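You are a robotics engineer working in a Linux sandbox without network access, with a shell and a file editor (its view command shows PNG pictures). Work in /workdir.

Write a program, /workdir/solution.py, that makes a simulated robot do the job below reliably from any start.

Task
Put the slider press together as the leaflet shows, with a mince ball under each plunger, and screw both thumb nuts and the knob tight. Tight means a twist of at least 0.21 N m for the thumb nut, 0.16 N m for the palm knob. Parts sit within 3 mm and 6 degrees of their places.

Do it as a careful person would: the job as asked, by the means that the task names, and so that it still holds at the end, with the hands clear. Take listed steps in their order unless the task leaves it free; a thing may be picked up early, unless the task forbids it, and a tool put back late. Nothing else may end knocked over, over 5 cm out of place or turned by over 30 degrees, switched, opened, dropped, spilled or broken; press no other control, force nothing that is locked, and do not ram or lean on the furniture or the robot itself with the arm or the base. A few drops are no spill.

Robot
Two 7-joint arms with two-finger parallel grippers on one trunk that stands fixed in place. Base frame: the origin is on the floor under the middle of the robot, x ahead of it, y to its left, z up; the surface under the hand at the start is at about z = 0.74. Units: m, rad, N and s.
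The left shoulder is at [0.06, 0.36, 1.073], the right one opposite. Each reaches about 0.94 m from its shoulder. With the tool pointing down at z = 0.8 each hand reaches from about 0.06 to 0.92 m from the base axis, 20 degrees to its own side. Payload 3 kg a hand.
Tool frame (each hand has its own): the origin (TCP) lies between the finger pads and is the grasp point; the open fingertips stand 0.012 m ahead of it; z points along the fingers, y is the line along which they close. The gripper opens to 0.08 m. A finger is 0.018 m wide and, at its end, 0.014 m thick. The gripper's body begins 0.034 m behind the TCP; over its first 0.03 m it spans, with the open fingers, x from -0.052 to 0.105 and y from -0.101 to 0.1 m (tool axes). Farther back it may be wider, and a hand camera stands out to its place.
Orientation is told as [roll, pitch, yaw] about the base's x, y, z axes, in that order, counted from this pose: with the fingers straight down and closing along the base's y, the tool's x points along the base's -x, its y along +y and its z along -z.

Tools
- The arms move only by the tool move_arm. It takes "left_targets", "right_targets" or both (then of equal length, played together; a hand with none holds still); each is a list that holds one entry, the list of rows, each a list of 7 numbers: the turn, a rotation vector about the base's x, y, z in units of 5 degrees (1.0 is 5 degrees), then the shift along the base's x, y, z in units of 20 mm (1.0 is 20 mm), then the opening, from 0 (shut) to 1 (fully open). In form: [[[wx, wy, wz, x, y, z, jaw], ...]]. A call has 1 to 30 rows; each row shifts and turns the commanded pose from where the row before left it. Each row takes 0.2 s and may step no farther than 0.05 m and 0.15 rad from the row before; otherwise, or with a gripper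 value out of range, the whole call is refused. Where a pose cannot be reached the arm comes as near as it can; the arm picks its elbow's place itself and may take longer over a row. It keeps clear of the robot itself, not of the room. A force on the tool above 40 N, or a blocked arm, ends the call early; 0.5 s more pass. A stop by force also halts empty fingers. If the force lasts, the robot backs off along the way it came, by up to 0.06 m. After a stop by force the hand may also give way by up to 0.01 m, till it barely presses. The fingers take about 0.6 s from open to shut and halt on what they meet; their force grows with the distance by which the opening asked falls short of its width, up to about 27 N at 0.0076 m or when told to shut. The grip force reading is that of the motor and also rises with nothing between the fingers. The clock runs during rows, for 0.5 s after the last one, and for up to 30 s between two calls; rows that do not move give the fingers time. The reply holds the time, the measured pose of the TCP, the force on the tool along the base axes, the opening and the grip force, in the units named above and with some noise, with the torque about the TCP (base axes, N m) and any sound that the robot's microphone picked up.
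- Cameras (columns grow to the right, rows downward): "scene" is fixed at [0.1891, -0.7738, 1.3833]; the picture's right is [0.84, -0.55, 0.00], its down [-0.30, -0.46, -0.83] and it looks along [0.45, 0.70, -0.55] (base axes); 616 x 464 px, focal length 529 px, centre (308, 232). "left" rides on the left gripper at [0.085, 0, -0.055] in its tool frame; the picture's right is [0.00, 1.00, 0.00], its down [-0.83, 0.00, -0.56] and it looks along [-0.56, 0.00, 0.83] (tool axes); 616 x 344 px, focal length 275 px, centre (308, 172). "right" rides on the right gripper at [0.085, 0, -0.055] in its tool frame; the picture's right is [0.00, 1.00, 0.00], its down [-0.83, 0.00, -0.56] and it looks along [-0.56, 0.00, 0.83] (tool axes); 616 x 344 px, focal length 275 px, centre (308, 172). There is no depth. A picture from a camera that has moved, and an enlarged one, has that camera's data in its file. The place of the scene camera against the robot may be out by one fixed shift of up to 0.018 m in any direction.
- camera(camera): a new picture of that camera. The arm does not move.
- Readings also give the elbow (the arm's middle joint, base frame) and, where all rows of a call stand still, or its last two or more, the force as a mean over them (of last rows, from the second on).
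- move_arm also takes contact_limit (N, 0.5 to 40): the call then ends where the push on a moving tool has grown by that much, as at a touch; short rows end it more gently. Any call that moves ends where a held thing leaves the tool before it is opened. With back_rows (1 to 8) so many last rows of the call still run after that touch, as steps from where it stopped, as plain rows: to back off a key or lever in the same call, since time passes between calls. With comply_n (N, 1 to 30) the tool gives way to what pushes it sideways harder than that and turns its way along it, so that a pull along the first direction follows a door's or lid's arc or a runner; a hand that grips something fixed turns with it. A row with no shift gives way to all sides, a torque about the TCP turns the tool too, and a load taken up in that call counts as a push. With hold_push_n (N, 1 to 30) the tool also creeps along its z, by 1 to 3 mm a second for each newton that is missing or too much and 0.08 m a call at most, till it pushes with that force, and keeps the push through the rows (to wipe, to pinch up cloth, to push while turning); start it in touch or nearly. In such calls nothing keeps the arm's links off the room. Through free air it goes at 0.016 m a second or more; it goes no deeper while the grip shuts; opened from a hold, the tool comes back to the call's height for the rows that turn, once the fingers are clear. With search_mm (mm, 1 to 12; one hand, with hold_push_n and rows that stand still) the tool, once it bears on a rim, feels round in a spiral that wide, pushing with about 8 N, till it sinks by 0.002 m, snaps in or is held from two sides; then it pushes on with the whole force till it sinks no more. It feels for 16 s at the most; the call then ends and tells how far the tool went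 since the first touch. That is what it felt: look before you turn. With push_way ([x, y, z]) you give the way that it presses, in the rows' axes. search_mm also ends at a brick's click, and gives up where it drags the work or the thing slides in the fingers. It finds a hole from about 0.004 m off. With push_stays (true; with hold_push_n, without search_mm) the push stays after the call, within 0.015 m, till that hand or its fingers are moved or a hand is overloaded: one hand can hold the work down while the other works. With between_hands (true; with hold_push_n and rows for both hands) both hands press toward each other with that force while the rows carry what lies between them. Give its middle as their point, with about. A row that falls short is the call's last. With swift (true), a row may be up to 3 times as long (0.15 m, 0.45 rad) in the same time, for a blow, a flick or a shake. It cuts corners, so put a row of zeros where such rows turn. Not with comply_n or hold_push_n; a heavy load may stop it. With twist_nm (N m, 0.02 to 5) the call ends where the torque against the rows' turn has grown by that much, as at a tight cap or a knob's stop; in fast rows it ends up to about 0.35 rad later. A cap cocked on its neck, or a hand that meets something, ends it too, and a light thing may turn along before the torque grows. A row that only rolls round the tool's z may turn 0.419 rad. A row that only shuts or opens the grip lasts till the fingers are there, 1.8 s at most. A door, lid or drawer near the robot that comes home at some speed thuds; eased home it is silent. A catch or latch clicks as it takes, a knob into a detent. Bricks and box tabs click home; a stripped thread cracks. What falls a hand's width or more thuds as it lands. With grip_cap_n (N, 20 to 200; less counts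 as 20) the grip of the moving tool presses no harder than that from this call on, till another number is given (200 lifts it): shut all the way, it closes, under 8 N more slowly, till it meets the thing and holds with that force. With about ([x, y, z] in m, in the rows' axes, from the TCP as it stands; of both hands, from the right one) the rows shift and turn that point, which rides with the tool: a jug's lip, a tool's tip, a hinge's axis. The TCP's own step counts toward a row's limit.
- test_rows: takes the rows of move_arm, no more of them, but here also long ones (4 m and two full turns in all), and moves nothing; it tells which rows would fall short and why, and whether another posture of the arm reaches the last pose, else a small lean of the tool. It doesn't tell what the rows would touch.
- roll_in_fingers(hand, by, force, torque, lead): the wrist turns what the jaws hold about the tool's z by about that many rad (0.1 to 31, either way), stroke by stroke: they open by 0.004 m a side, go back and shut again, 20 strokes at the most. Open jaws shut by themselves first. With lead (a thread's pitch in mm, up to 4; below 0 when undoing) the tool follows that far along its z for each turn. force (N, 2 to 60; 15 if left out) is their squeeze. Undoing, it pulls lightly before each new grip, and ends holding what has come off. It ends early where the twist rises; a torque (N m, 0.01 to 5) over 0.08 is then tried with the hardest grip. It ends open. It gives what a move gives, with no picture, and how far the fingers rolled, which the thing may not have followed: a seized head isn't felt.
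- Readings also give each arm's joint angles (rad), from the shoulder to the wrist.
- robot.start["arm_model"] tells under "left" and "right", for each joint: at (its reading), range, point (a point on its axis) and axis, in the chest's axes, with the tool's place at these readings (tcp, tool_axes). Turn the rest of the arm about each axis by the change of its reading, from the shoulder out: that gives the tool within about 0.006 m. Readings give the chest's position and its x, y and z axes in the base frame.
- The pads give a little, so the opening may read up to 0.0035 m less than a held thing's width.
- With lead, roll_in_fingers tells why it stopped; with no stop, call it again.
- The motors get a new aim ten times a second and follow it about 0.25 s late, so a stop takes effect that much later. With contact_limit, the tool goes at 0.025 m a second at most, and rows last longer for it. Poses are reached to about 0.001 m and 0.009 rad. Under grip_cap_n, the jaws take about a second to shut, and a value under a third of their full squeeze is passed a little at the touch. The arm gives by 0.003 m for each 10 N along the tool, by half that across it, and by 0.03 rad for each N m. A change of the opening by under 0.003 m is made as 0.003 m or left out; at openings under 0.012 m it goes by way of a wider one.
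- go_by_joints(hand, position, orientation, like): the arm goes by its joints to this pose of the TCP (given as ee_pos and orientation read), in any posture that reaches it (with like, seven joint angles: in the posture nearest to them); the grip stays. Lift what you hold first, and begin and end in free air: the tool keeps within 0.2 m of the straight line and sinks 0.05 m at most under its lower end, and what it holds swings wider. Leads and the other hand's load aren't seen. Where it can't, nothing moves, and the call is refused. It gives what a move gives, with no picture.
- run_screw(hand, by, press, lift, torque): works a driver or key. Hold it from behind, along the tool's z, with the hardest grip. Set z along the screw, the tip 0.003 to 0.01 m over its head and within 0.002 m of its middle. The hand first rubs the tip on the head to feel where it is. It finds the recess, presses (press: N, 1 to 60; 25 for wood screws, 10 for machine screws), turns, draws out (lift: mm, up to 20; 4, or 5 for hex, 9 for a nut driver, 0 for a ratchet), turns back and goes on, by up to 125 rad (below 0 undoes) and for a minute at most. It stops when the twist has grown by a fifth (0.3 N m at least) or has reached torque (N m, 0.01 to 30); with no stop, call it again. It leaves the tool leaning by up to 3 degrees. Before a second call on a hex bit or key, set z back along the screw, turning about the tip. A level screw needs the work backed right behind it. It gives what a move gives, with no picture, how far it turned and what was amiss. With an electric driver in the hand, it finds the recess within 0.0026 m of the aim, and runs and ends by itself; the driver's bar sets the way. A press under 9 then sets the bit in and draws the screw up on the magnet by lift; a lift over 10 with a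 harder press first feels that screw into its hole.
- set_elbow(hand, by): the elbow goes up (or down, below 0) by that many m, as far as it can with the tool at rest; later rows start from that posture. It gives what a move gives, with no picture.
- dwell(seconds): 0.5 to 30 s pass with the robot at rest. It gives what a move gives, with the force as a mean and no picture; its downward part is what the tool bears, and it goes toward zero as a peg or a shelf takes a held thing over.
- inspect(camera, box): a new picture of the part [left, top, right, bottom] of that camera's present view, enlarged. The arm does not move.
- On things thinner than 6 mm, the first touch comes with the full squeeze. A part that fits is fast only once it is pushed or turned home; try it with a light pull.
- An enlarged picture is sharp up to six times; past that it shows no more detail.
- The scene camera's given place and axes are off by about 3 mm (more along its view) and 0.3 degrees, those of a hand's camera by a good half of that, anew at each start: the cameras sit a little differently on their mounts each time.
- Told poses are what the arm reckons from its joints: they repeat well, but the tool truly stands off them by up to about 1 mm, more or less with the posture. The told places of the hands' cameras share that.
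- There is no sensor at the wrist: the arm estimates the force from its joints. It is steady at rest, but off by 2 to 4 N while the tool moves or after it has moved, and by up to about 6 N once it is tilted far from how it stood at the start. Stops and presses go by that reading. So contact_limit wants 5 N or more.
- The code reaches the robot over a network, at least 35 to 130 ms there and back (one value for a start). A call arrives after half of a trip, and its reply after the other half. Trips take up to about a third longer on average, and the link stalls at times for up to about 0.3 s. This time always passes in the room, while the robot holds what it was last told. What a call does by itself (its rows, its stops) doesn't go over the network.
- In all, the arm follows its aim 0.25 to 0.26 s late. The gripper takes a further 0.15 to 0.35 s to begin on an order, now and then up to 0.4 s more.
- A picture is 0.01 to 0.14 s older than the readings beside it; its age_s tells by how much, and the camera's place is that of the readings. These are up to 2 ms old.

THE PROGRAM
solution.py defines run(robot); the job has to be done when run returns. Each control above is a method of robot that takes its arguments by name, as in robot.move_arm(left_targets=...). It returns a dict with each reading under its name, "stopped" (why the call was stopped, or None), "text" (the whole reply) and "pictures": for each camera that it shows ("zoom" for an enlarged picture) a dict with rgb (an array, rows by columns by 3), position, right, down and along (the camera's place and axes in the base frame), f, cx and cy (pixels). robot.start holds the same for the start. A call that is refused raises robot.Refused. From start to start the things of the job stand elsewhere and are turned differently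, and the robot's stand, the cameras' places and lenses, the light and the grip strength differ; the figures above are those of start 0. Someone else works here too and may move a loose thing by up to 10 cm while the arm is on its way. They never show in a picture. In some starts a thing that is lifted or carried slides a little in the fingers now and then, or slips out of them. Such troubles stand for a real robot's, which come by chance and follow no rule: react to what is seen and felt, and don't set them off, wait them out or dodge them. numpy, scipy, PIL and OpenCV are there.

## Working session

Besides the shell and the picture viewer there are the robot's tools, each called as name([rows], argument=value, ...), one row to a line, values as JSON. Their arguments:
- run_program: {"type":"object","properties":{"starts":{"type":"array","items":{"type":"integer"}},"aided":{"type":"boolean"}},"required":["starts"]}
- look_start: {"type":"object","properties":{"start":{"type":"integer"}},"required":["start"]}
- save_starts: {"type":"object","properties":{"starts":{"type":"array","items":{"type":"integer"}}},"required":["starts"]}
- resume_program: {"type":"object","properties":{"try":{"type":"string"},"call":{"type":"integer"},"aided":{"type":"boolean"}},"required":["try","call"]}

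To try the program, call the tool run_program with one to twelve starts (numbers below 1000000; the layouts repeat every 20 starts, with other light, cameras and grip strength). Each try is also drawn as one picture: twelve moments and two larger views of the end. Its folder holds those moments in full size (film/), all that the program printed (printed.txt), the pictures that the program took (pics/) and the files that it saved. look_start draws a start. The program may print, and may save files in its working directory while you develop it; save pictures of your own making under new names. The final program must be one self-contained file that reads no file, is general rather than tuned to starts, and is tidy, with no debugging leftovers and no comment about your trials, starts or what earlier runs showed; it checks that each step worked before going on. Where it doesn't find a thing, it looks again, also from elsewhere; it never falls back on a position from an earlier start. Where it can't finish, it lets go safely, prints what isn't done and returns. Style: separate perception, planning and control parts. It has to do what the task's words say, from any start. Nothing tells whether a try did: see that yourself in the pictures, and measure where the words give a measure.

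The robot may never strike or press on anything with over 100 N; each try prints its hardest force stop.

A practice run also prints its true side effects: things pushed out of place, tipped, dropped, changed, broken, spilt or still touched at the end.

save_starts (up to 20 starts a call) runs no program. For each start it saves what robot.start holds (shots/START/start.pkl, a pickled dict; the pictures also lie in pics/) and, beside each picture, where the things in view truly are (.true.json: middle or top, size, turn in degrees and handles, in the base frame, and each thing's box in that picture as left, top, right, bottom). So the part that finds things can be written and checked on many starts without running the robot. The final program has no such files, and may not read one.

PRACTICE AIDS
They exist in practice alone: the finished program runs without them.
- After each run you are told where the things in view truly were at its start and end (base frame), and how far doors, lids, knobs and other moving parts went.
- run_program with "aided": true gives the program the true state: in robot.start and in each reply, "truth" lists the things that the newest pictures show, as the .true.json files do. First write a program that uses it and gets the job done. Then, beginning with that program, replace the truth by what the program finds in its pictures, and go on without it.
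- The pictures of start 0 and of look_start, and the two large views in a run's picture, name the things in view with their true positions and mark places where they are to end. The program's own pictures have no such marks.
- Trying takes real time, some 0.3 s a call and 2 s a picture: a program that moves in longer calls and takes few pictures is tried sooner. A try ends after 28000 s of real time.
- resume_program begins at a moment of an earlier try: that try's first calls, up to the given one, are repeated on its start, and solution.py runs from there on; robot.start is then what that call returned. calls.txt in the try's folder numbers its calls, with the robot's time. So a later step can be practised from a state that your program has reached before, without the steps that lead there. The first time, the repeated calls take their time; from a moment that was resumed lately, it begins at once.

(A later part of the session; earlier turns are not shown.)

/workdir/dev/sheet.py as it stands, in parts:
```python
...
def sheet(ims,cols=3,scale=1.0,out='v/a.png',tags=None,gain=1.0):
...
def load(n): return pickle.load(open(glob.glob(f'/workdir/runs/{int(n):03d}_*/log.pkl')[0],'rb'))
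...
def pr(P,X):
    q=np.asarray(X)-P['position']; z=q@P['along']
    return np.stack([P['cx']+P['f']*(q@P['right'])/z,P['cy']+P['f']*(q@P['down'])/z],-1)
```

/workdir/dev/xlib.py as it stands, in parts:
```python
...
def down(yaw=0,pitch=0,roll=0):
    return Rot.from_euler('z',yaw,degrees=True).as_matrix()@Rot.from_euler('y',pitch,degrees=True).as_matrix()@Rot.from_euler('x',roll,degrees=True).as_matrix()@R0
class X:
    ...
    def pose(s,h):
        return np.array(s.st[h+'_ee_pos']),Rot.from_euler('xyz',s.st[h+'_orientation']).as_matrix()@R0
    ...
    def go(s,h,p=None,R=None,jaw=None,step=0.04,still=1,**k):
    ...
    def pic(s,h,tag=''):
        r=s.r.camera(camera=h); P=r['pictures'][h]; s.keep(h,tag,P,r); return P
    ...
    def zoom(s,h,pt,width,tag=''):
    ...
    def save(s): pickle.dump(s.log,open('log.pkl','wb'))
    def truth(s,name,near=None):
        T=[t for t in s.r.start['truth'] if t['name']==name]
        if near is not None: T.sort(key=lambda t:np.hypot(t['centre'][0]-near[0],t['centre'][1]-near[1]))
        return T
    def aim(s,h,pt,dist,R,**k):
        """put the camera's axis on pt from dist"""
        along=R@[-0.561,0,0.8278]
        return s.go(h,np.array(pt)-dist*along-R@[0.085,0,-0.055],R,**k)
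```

run_program(starts=[0])

```text
start 0: the program ran to its end; ended at 237 s after 125 calls; force stops 0; side effects: none; picture: runs/004_start0/film.png
truly, at the start (base frame, m): press base middle [0.583, -0.089, 0.817], turned -89.0 degrees; lifter disc middle [0.37, -0.113, 0.746], turned -137.0 degrees; mould ring middle [0.701, -0.091, 0.773], turned 113.0 degrees; mince ball middle [0.393, -0.319, 0.76], turned -161.0 degrees; plunger middle [0.638, 0.255, 0.761], turned -70.0 degrees; lifter disc middle [0.408, 0.423, 0.746], turned 173.0 degrees; mould ring middle [0.614, 0.141, 0.773], turned -178.0 degrees; mince ball middle [0.571, -0.452, 0.766], turned -55.0 degrees; plunger middle [0.687, 0.111, 0.761], turned 86.0 degrees; lifter disc middle [0.423, 0.311, 0.746], turned 36.0 degrees; mould ring middle [0.754, 0.254, 0.773], turned -163.0 degrees; mince ball middle [0.708, -0.216, 0.76], turned 104.0 degrees; plunger middle [0.665, 0.379, 0.761], turned -107.0 degrees; press bar middle [0.452, -0.042, 0.753], turned -86.0 degrees; press spring middle [0.759, -0.438, 0.789], turned -14.0 degrees; guide bush middle [0.47, -0.262, 0.75], turned -72.0 degrees
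truly, at the end (base frame, m): press base middle [0.583, -0.089, 0.817], turned -89.0 degrees; lifter disc middle [0.37, -0.113, 0.746], turned -137.0 degrees; mould ring middle [0.701, -0.091, 0.773], turned 113.0 degrees; mince ball middle [0.393, -0.319, 0.76], turned -162.0 degrees; plunger middle [0.638, 0.255, 0.761], turned -70.0 degrees; mould ring middle [0.614, 0.141, 0.773], turned -178.0 degrees; mince ball middle [0.571, -0.452, 0.766], turned -55.0 degrees; plunger middle [0.687, 0.111, 0.761], turned 86.0 degrees; lifter disc middle [0.424, 0.311, 0.746], turned 36.0 degrees; mould ring middle [0.754, 0.252, 0.773], turned -164.0 degrees; mince ball middle [0.708, -0.216, 0.76], turned 104.0 degrees; plunger middle [0.666, 0.377, 0.761], turned -107.0 degrees; press bar middle [0.452, -0.042, 0.753], turned -86.0 degrees; press spring middle [0.758, -0.438, 0.789], turned -15.0 degrees; guide bush middle [0.47, -0.262, 0.75], turned -72.0 degrees; press spring middle [0.639, -0.39, 0.797], turned 165.0 degrees
 right t 7.0 p [0.42, -0.0965, 1.0247] o [0.011, -0.978, 1.559] F [-1.2, 1.5, -0.4] T [0.22, -0.1, -0.03] gap 0.08 gf 0.1
disc left t 14.2 p [0.4231, 0.3111, 0.7546] o [0.0, -0.002, 0.002] F [0.15, 0.43, 1.13] T [0.02, -0.29, -0.09] gap 0.0515 gf 26.5
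disc left t 19.6 p [0.4195, 0.0593, 1.0] o [0.0, 0.0, 0.002] F [0.2, 0.2, -0.7] T [0.02, -0.02, 0.05] gap 0.0515 gf 27.1
ring left t 48.2 p [0.7541, 0.2537, 0.7947] o [0.003, -0.002, 0.0] F [-0.19, -0.45, -0.31] T [0.09, 0.02, -0.28] gap 0.0598 gf 26.6
ring left t 53.9 p [0.42, 0.061, 1.0004] o [0.0, 0.0, 0.002] F [0.6, -0.6, -1.3] T [0.22, -0.08, -0.2] gap 0.0598 gf 27.1
plunger left t 72.8 p [0.6652, 0.3789, 0.7716] o [0.002, 0.002, 0.0] F [1.36, -0.32, 1.02] T [0.19, -0.09, -0.22] gap 0.0179 gf 26.4
plunger left t 78.8 p [0.4197, 0.0601, 1.0004] o [-0.002, -0.003, 0.002] F [2.0, -0.6, -0.1] T [0.13, 0.1, -0.08] gap 0.0179 gf 26.6
nut left t 99.7 p [0.3716, 0.093, 0.7536] o [0.0, 0.002, 0.002] F [0.57, -0.66, -0.53] T [0.19, -0.02, -0.19] gap 0.0314 gf 26.9
nut left t 104.0 p [0.4202, 0.0594, 0.9996] o [0.0, 0.002, 0.002] F [0.5, -1.3, -0.4] T [0.07, -0.05, -0.09] gap 0.0314 gf 26.7
bush left t 123.2 p [0.4308, 0.2155, 0.7628] o [-0.002, 0.002, -0.002] F [0.64, -1.34, -0.53] T [0.28, 0.01, -0.27] gap 0.0272 gf 26.2
bush left t 128.2 p [0.419, 0.06, 0.9996] o [0.004, 0.002, 0.0] F [-0.5, -1.3, -0.3] T [0.13, -0.1, -0.01] gap 0.0272 gf 27.1
 left t 151.1 p [0.4194, 0.0969, 1.0241] o [-0.002, -0.969, -1.569] F [-1.3, -0.8, 1.5] T [0.2, 0.05, 0.02] gap 0.0502 gf 0.1
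knob right t 158.7 p [0.3572, -0.2242, 0.7659] o [-0.002, 0.004, 0.004] F [1.15, -0.28, -0.04] T [0.16, 0.2, -0.16] gap 0.0422 gf 26.9
knob right t 163.7 p [0.42, -0.0596, 0.9997] o [0.002, 0.0, 0.0] F [-0.4, 1.3, -0.1] T [-0.04, -0.11, -0.08] gap 0.0422 gf 27.4
spring right t 184.0 p [0.7595, -0.4378, 0.8255] o [0.0, -0.002, 0.002] F [0.77, 0.81, -0.05] T [0.17, 0.08, -0.01] gap 0.024 gf 27.0
spring right t 189.9 p [0.4203, -0.0594, 0.9997] o [0.0, 0.001, 0.001] F [0.0, 1.9, 0.5] T [-0.05, 0.05, 0.16] gap 0.024 gf 27.0
ball right t 210.2 p [0.3934, -0.3192, 0.7616] o [0.005, 0.002, 0.002] F [1.05, 1.18, -0.79] T [-0.13, 0.09, 0.03] gap 0.04 gf 4.8
ball right t 215.7 p [0.4202, -0.0596, 1.0002] o [0.002, 0.001, 0.004] F [0.3, 1.1, -1.1] T [0.0, 0.07, 0.01] gap 0.04 gf 5.4
```

```bash
cd /workdir; python3 dev/sheet.py 4
```

```text
(no output)
```

View /workdir/v/a.png

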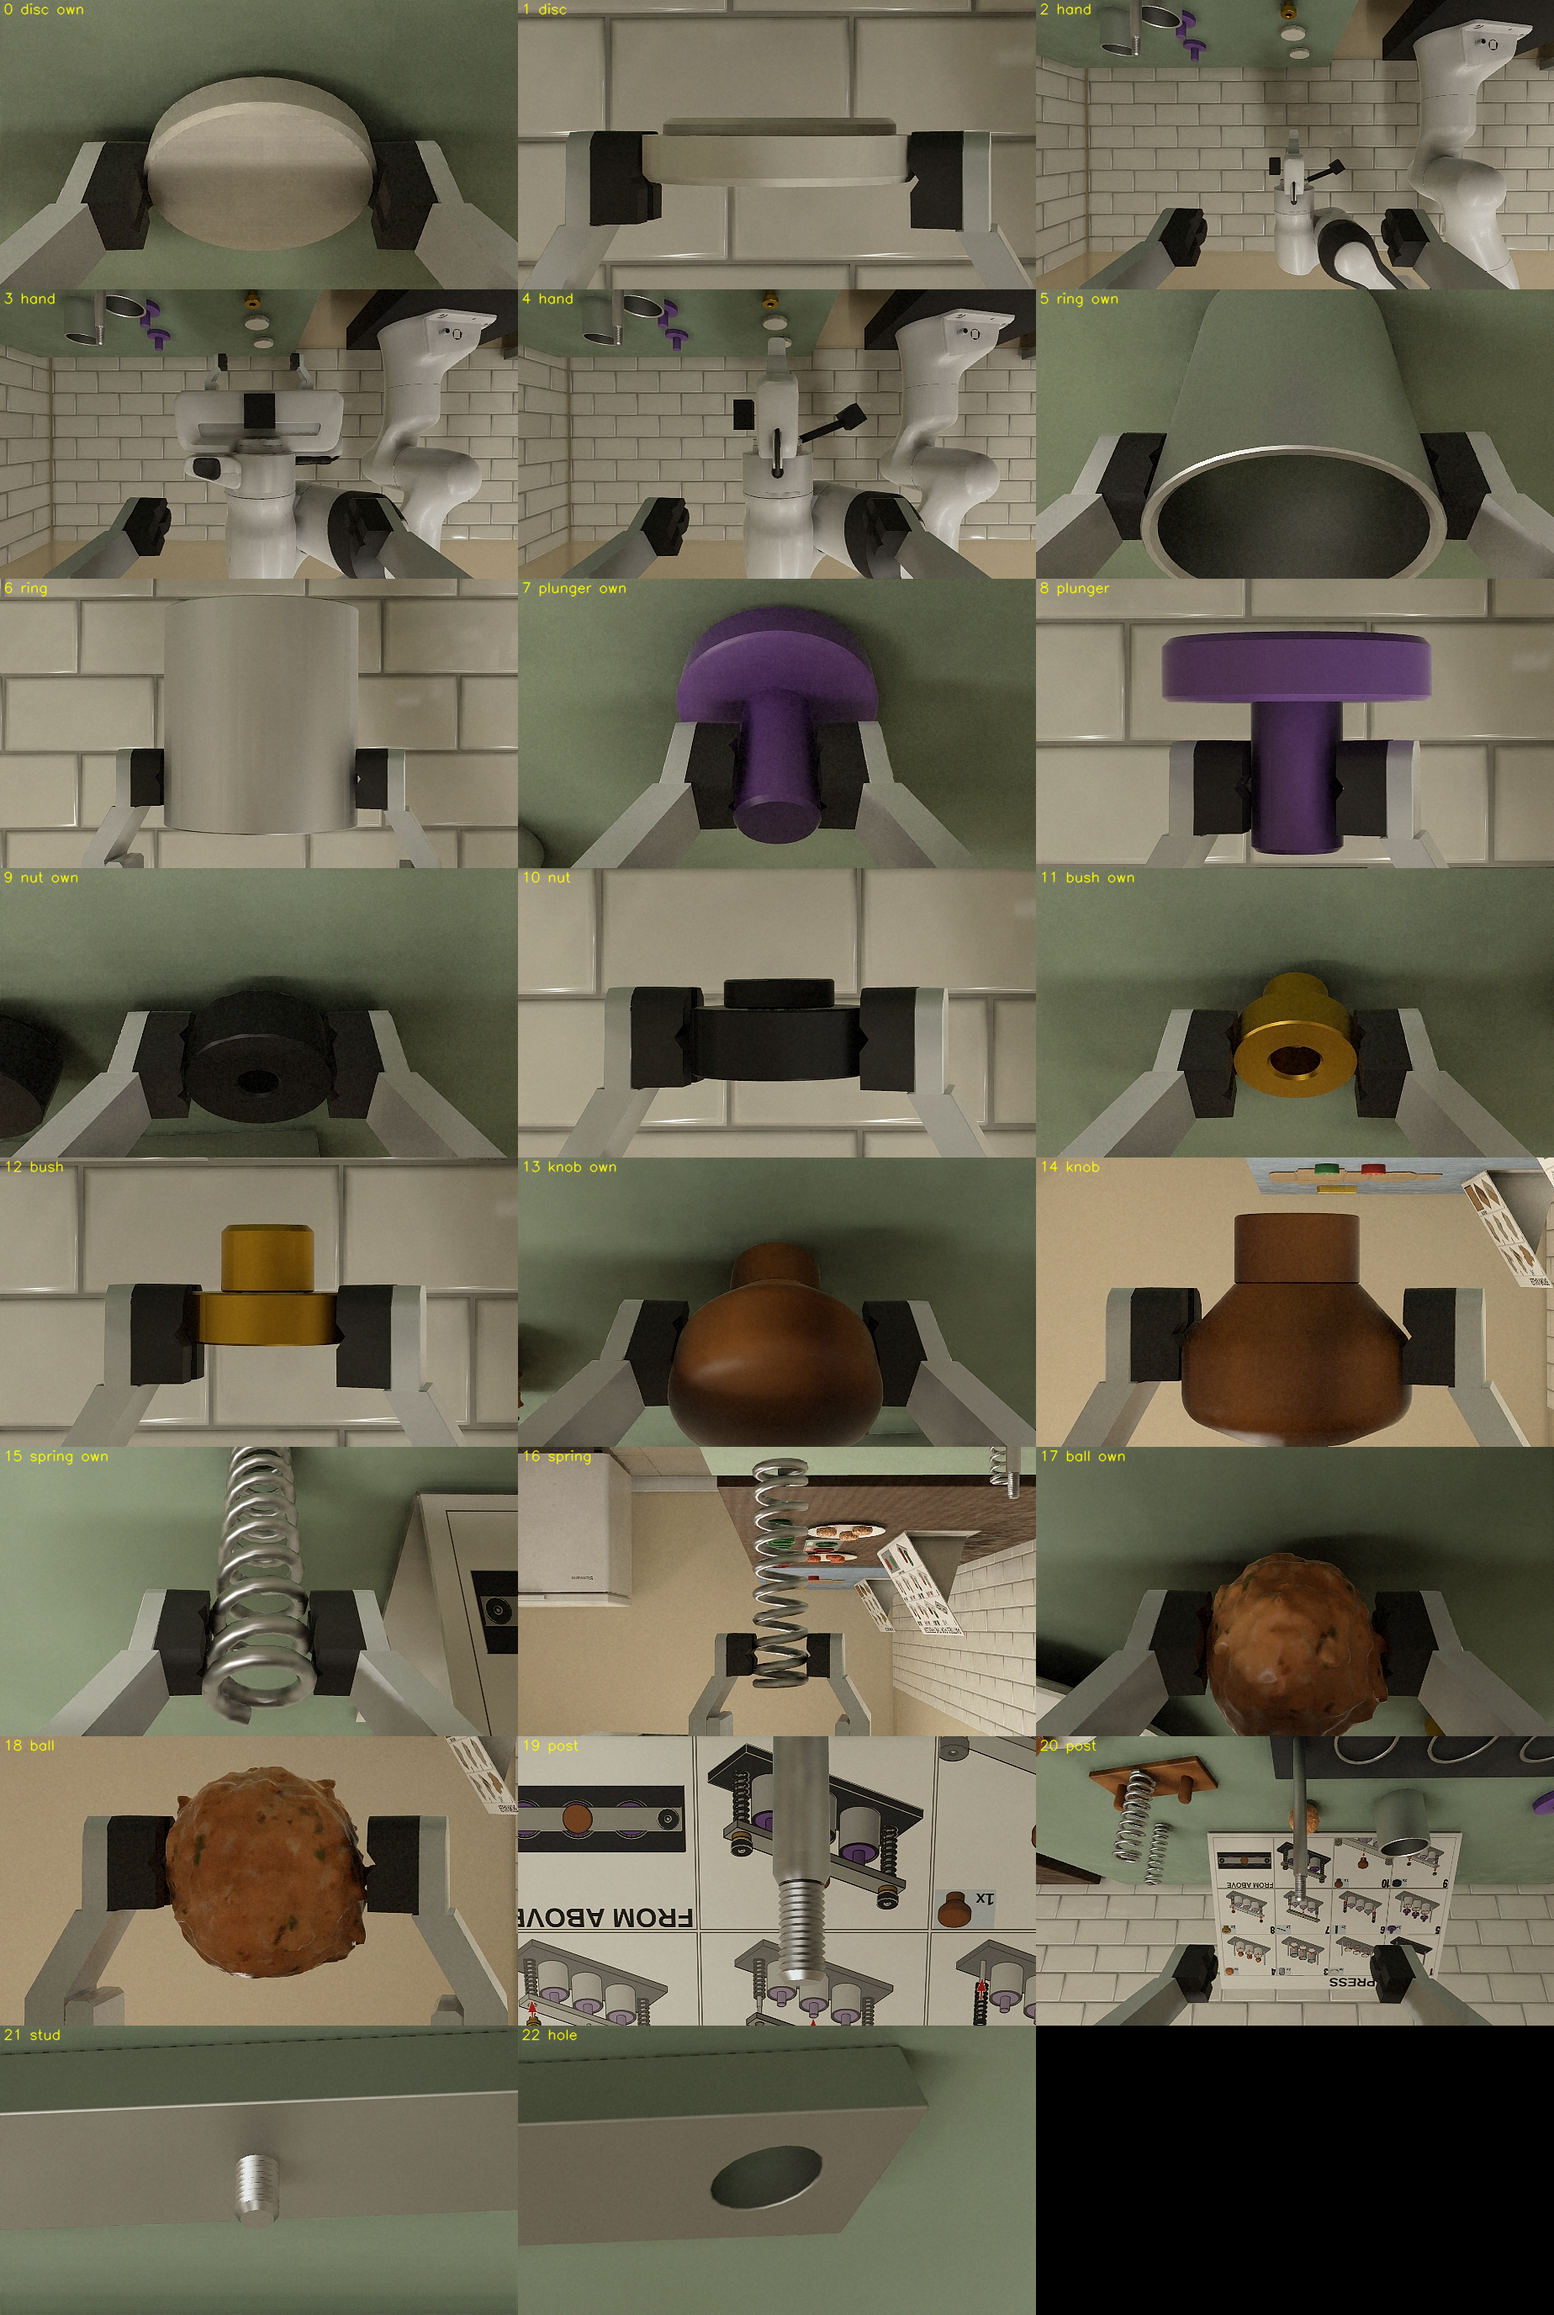

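```bash
cd /workdir; cat >> dev/sheet.py <<'E'
def rect(P,o,ex,ey,xr,yr,s,grid=5,gain=1.4):
    """xr,yr in mm; s px per mm; ey up"""
    xs=np.arange(xr[0],xr[1],1/s); ys=np.arange(yr[1],yr[0],-1/s)
    X=np.asarray(o)+xs[None,:,None]*1e-3*np.asarray(ex)+ys[:,None,None]*1e-3*np.asarray(ey)
    uv=(pr(P,X)-0.5).astype(np.float32)
    im=cv2.remap(P['rgb'],uv[...,0],uv[...,1],cv2.INTER_CUBIC)
    im=(255*(im/255.)**(1/gain)).astype(np.uint8)
    if grid:
        ov=im.copy()
        for g in range(int(np.ceil(xr[0]/grid))*grid,int(xr[1]),grid):
            u=int(round((g-xr[0])*s)); cv2.line(ov,(u,0),(u,9999),(0,255,255),1)
            if g%(2*grid)==0: cv2.putText(im,str(g),(u+1,im.shape[0]-3),0,0.4,(255,0,0),1); cv2.putText(ov,str(g),(u+1,im.shape[0]-3),0,0.4,(255,0,0),1)
        for g in range(int(np.ceil(yr[0]/grid))*grid,int(yr[1]),grid):
            v=int(round((yr[1]-g)*s)); cv2.line(ov,(0,v),(9999,v),(0,255,255),1)
            if g%(2*grid)==0: cv2.putText(im,str(g),(1,v-2),0,0.4,(255,0,0),1); cv2.putText(ov,str(g),(1,v-2),0,0.4,(255,0,0),1)
        im=cv2.addWeighted(im,0.65,ov,0.35,0)
    return im
E
python3 - <<'E'
import sys; sys.path.insert(0,'dev')
from sheet import *
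L=load(4); ims=[]
for i,h,zg,xr,yr,s in [(1,'left',0.7546,(-32,32),(-5,25),9),(8,'left',0.7716,(-32,32),(-3,45),9),(10,'left',0.7536,(-25,25),(-3,25),11.5),(12,'left',0.7628,(-25,25),(-3,32),11.5),(14,'right',0.7659,(-32,32),(-3,48),9)]:
    p=L[i]['poses'][h][0]; ims.append(rect(L[i]['pic'],p-[0,0,zg-0.74],[1,0,0],[0,0,1],xr,yr,s))
ims.append(rect(L[19]['pic'],[0.5854,-0.229,0.74],[0,1,0],[0,0,1],(-20,20),(120,160),11))
sheet(ims,3)
ims=[]
p=L[4]['poses']['left'][0]; ims.append(rect(L[4]['pic'],p,[1,0,0],[0,0,1],(-130,130),(-20,260),2.6,10))
p=L[3]['poses']['left'][0]; ims.append(rect(L[3]['pic'],p,[1,0,0],[0,0,1],(-130,130),(-20,260),2.6,10))
p=L[16]['poses']['right'][0]; ims.append(rect(L[16]['pic'],p-[0,0,0.0855],[1,0,0],[0,0,1],(-40,40),(-5,120),5.8,5))
sheet(ims,3,out='v/b.png')
E
```

```text
(no output)
```

View /workdir/v/a.png

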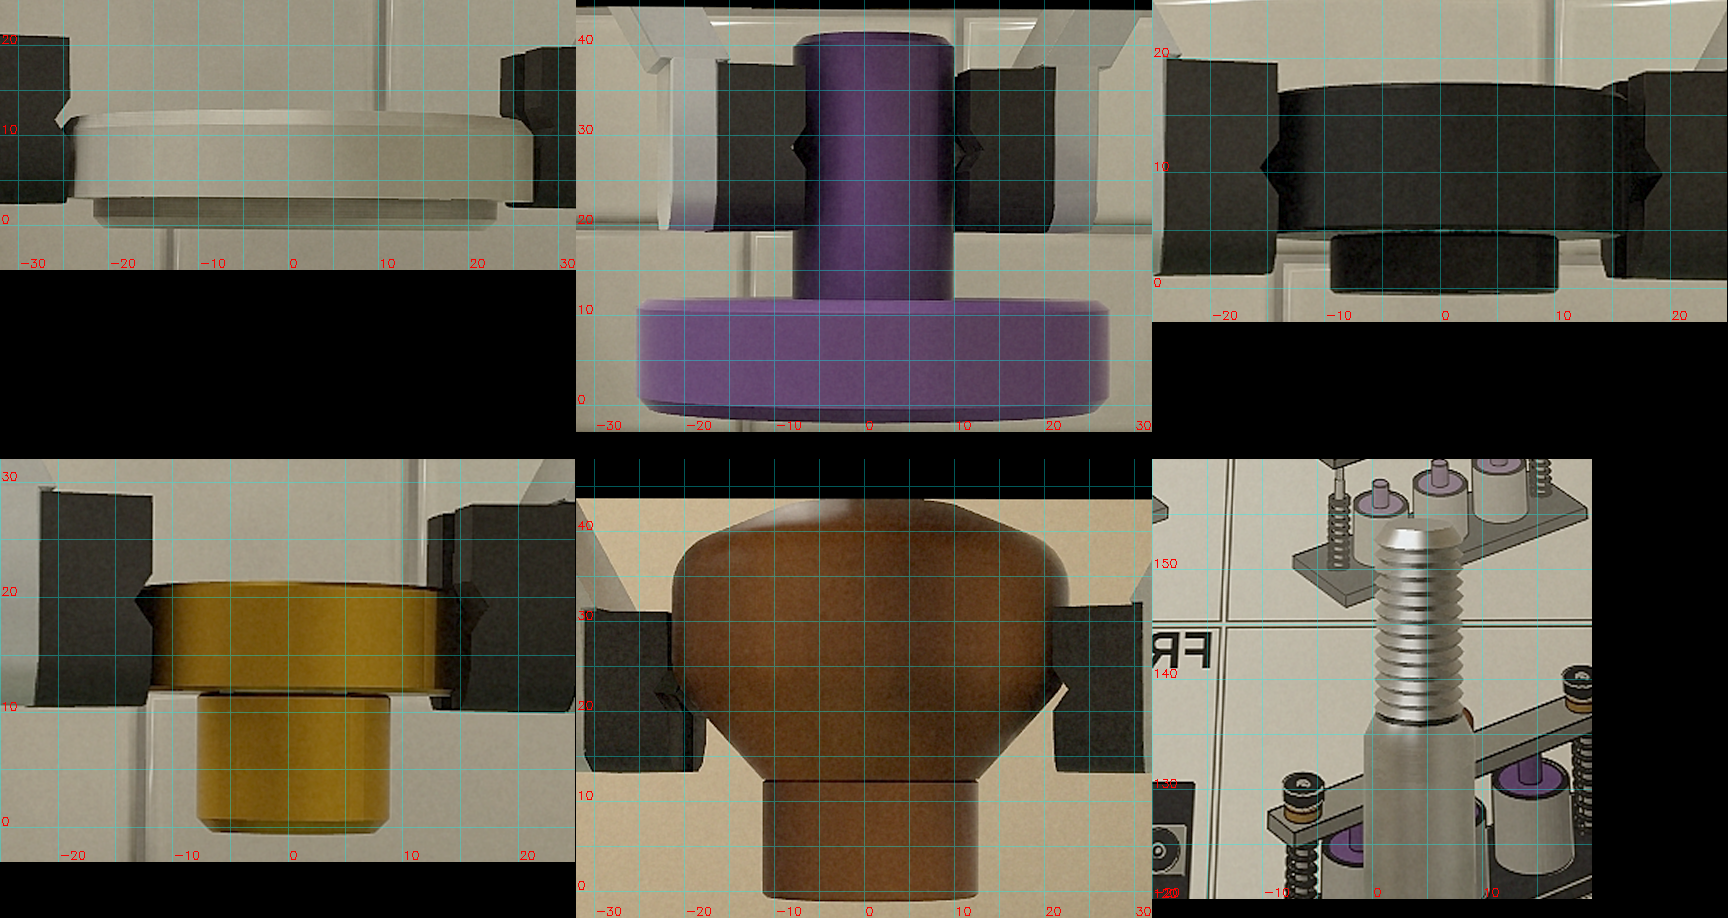

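View /workdir/v/b.png

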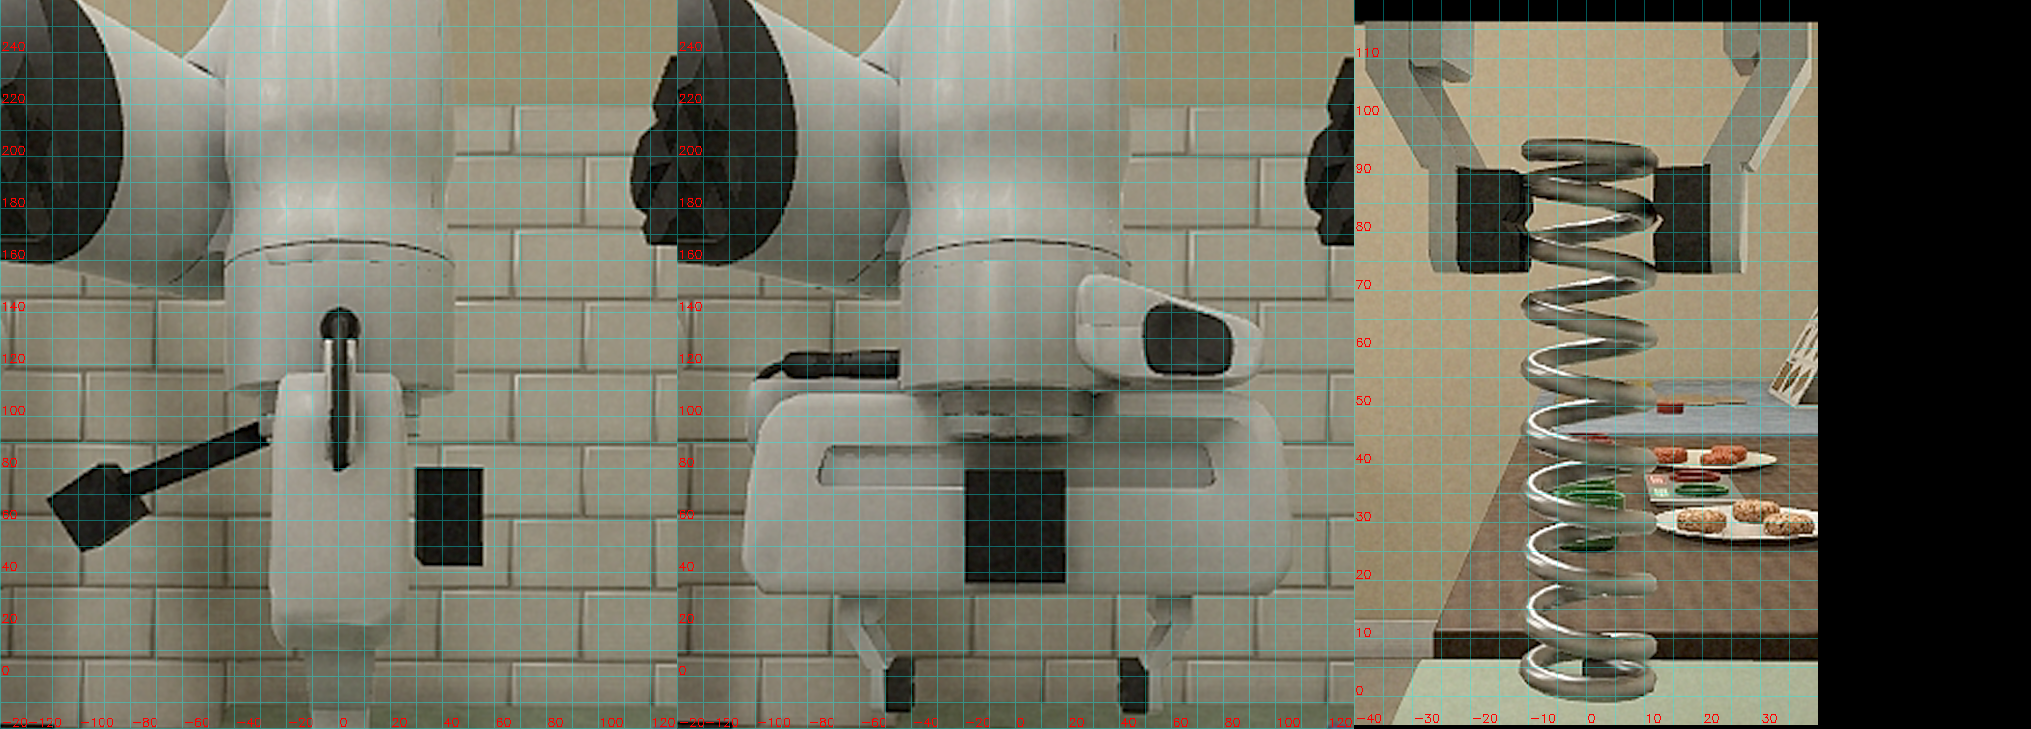

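```bash
cd /workdir
cat > dev/e3.py <<'E'
def run(robot):
    x=X(robot); x.scene=robot.start['pictures']['scene']
    x.go('right',[0.40,-0.45,1.1]); 
    def sweep(h,sg):
        R=down(0,10)
        for cx,cy in [(0.55,0.42),(0.40,0.42),(0.26,0.42),(0.26,0.12),(0.40,0.12),(0.55,0.12)]:
            x.go(h,np.array([cx,cy*sg,1.16])-R@[0.085,0,-0.055],R); x.pic(h,'survey')
        t=x.truth('press base')[0]; b=np.array([*t['centre'][:2],0.756])
        x.zoom(h,x.pose(h)[0],0.14,'fingers')
        for yaw,pitch,d in [(-55,0,0.28),(0,0,0.28),(55,0,0.28),(0,25,0.28),(0,0,0.42)]:
            x.aim(h,b,d,down(yaw,pitch),still=2); x.zoom(h,b,0.25 if yaw==0 else 0.36,'calib')
        x.go(h,[0.40,0.45*sg,1.1],down(0))
    sweep('left',1); sweep('right',-1)
    x.save()
E
cat dev/xlib.py dev/e3.py > solution.py
```

```text
(no output)
```

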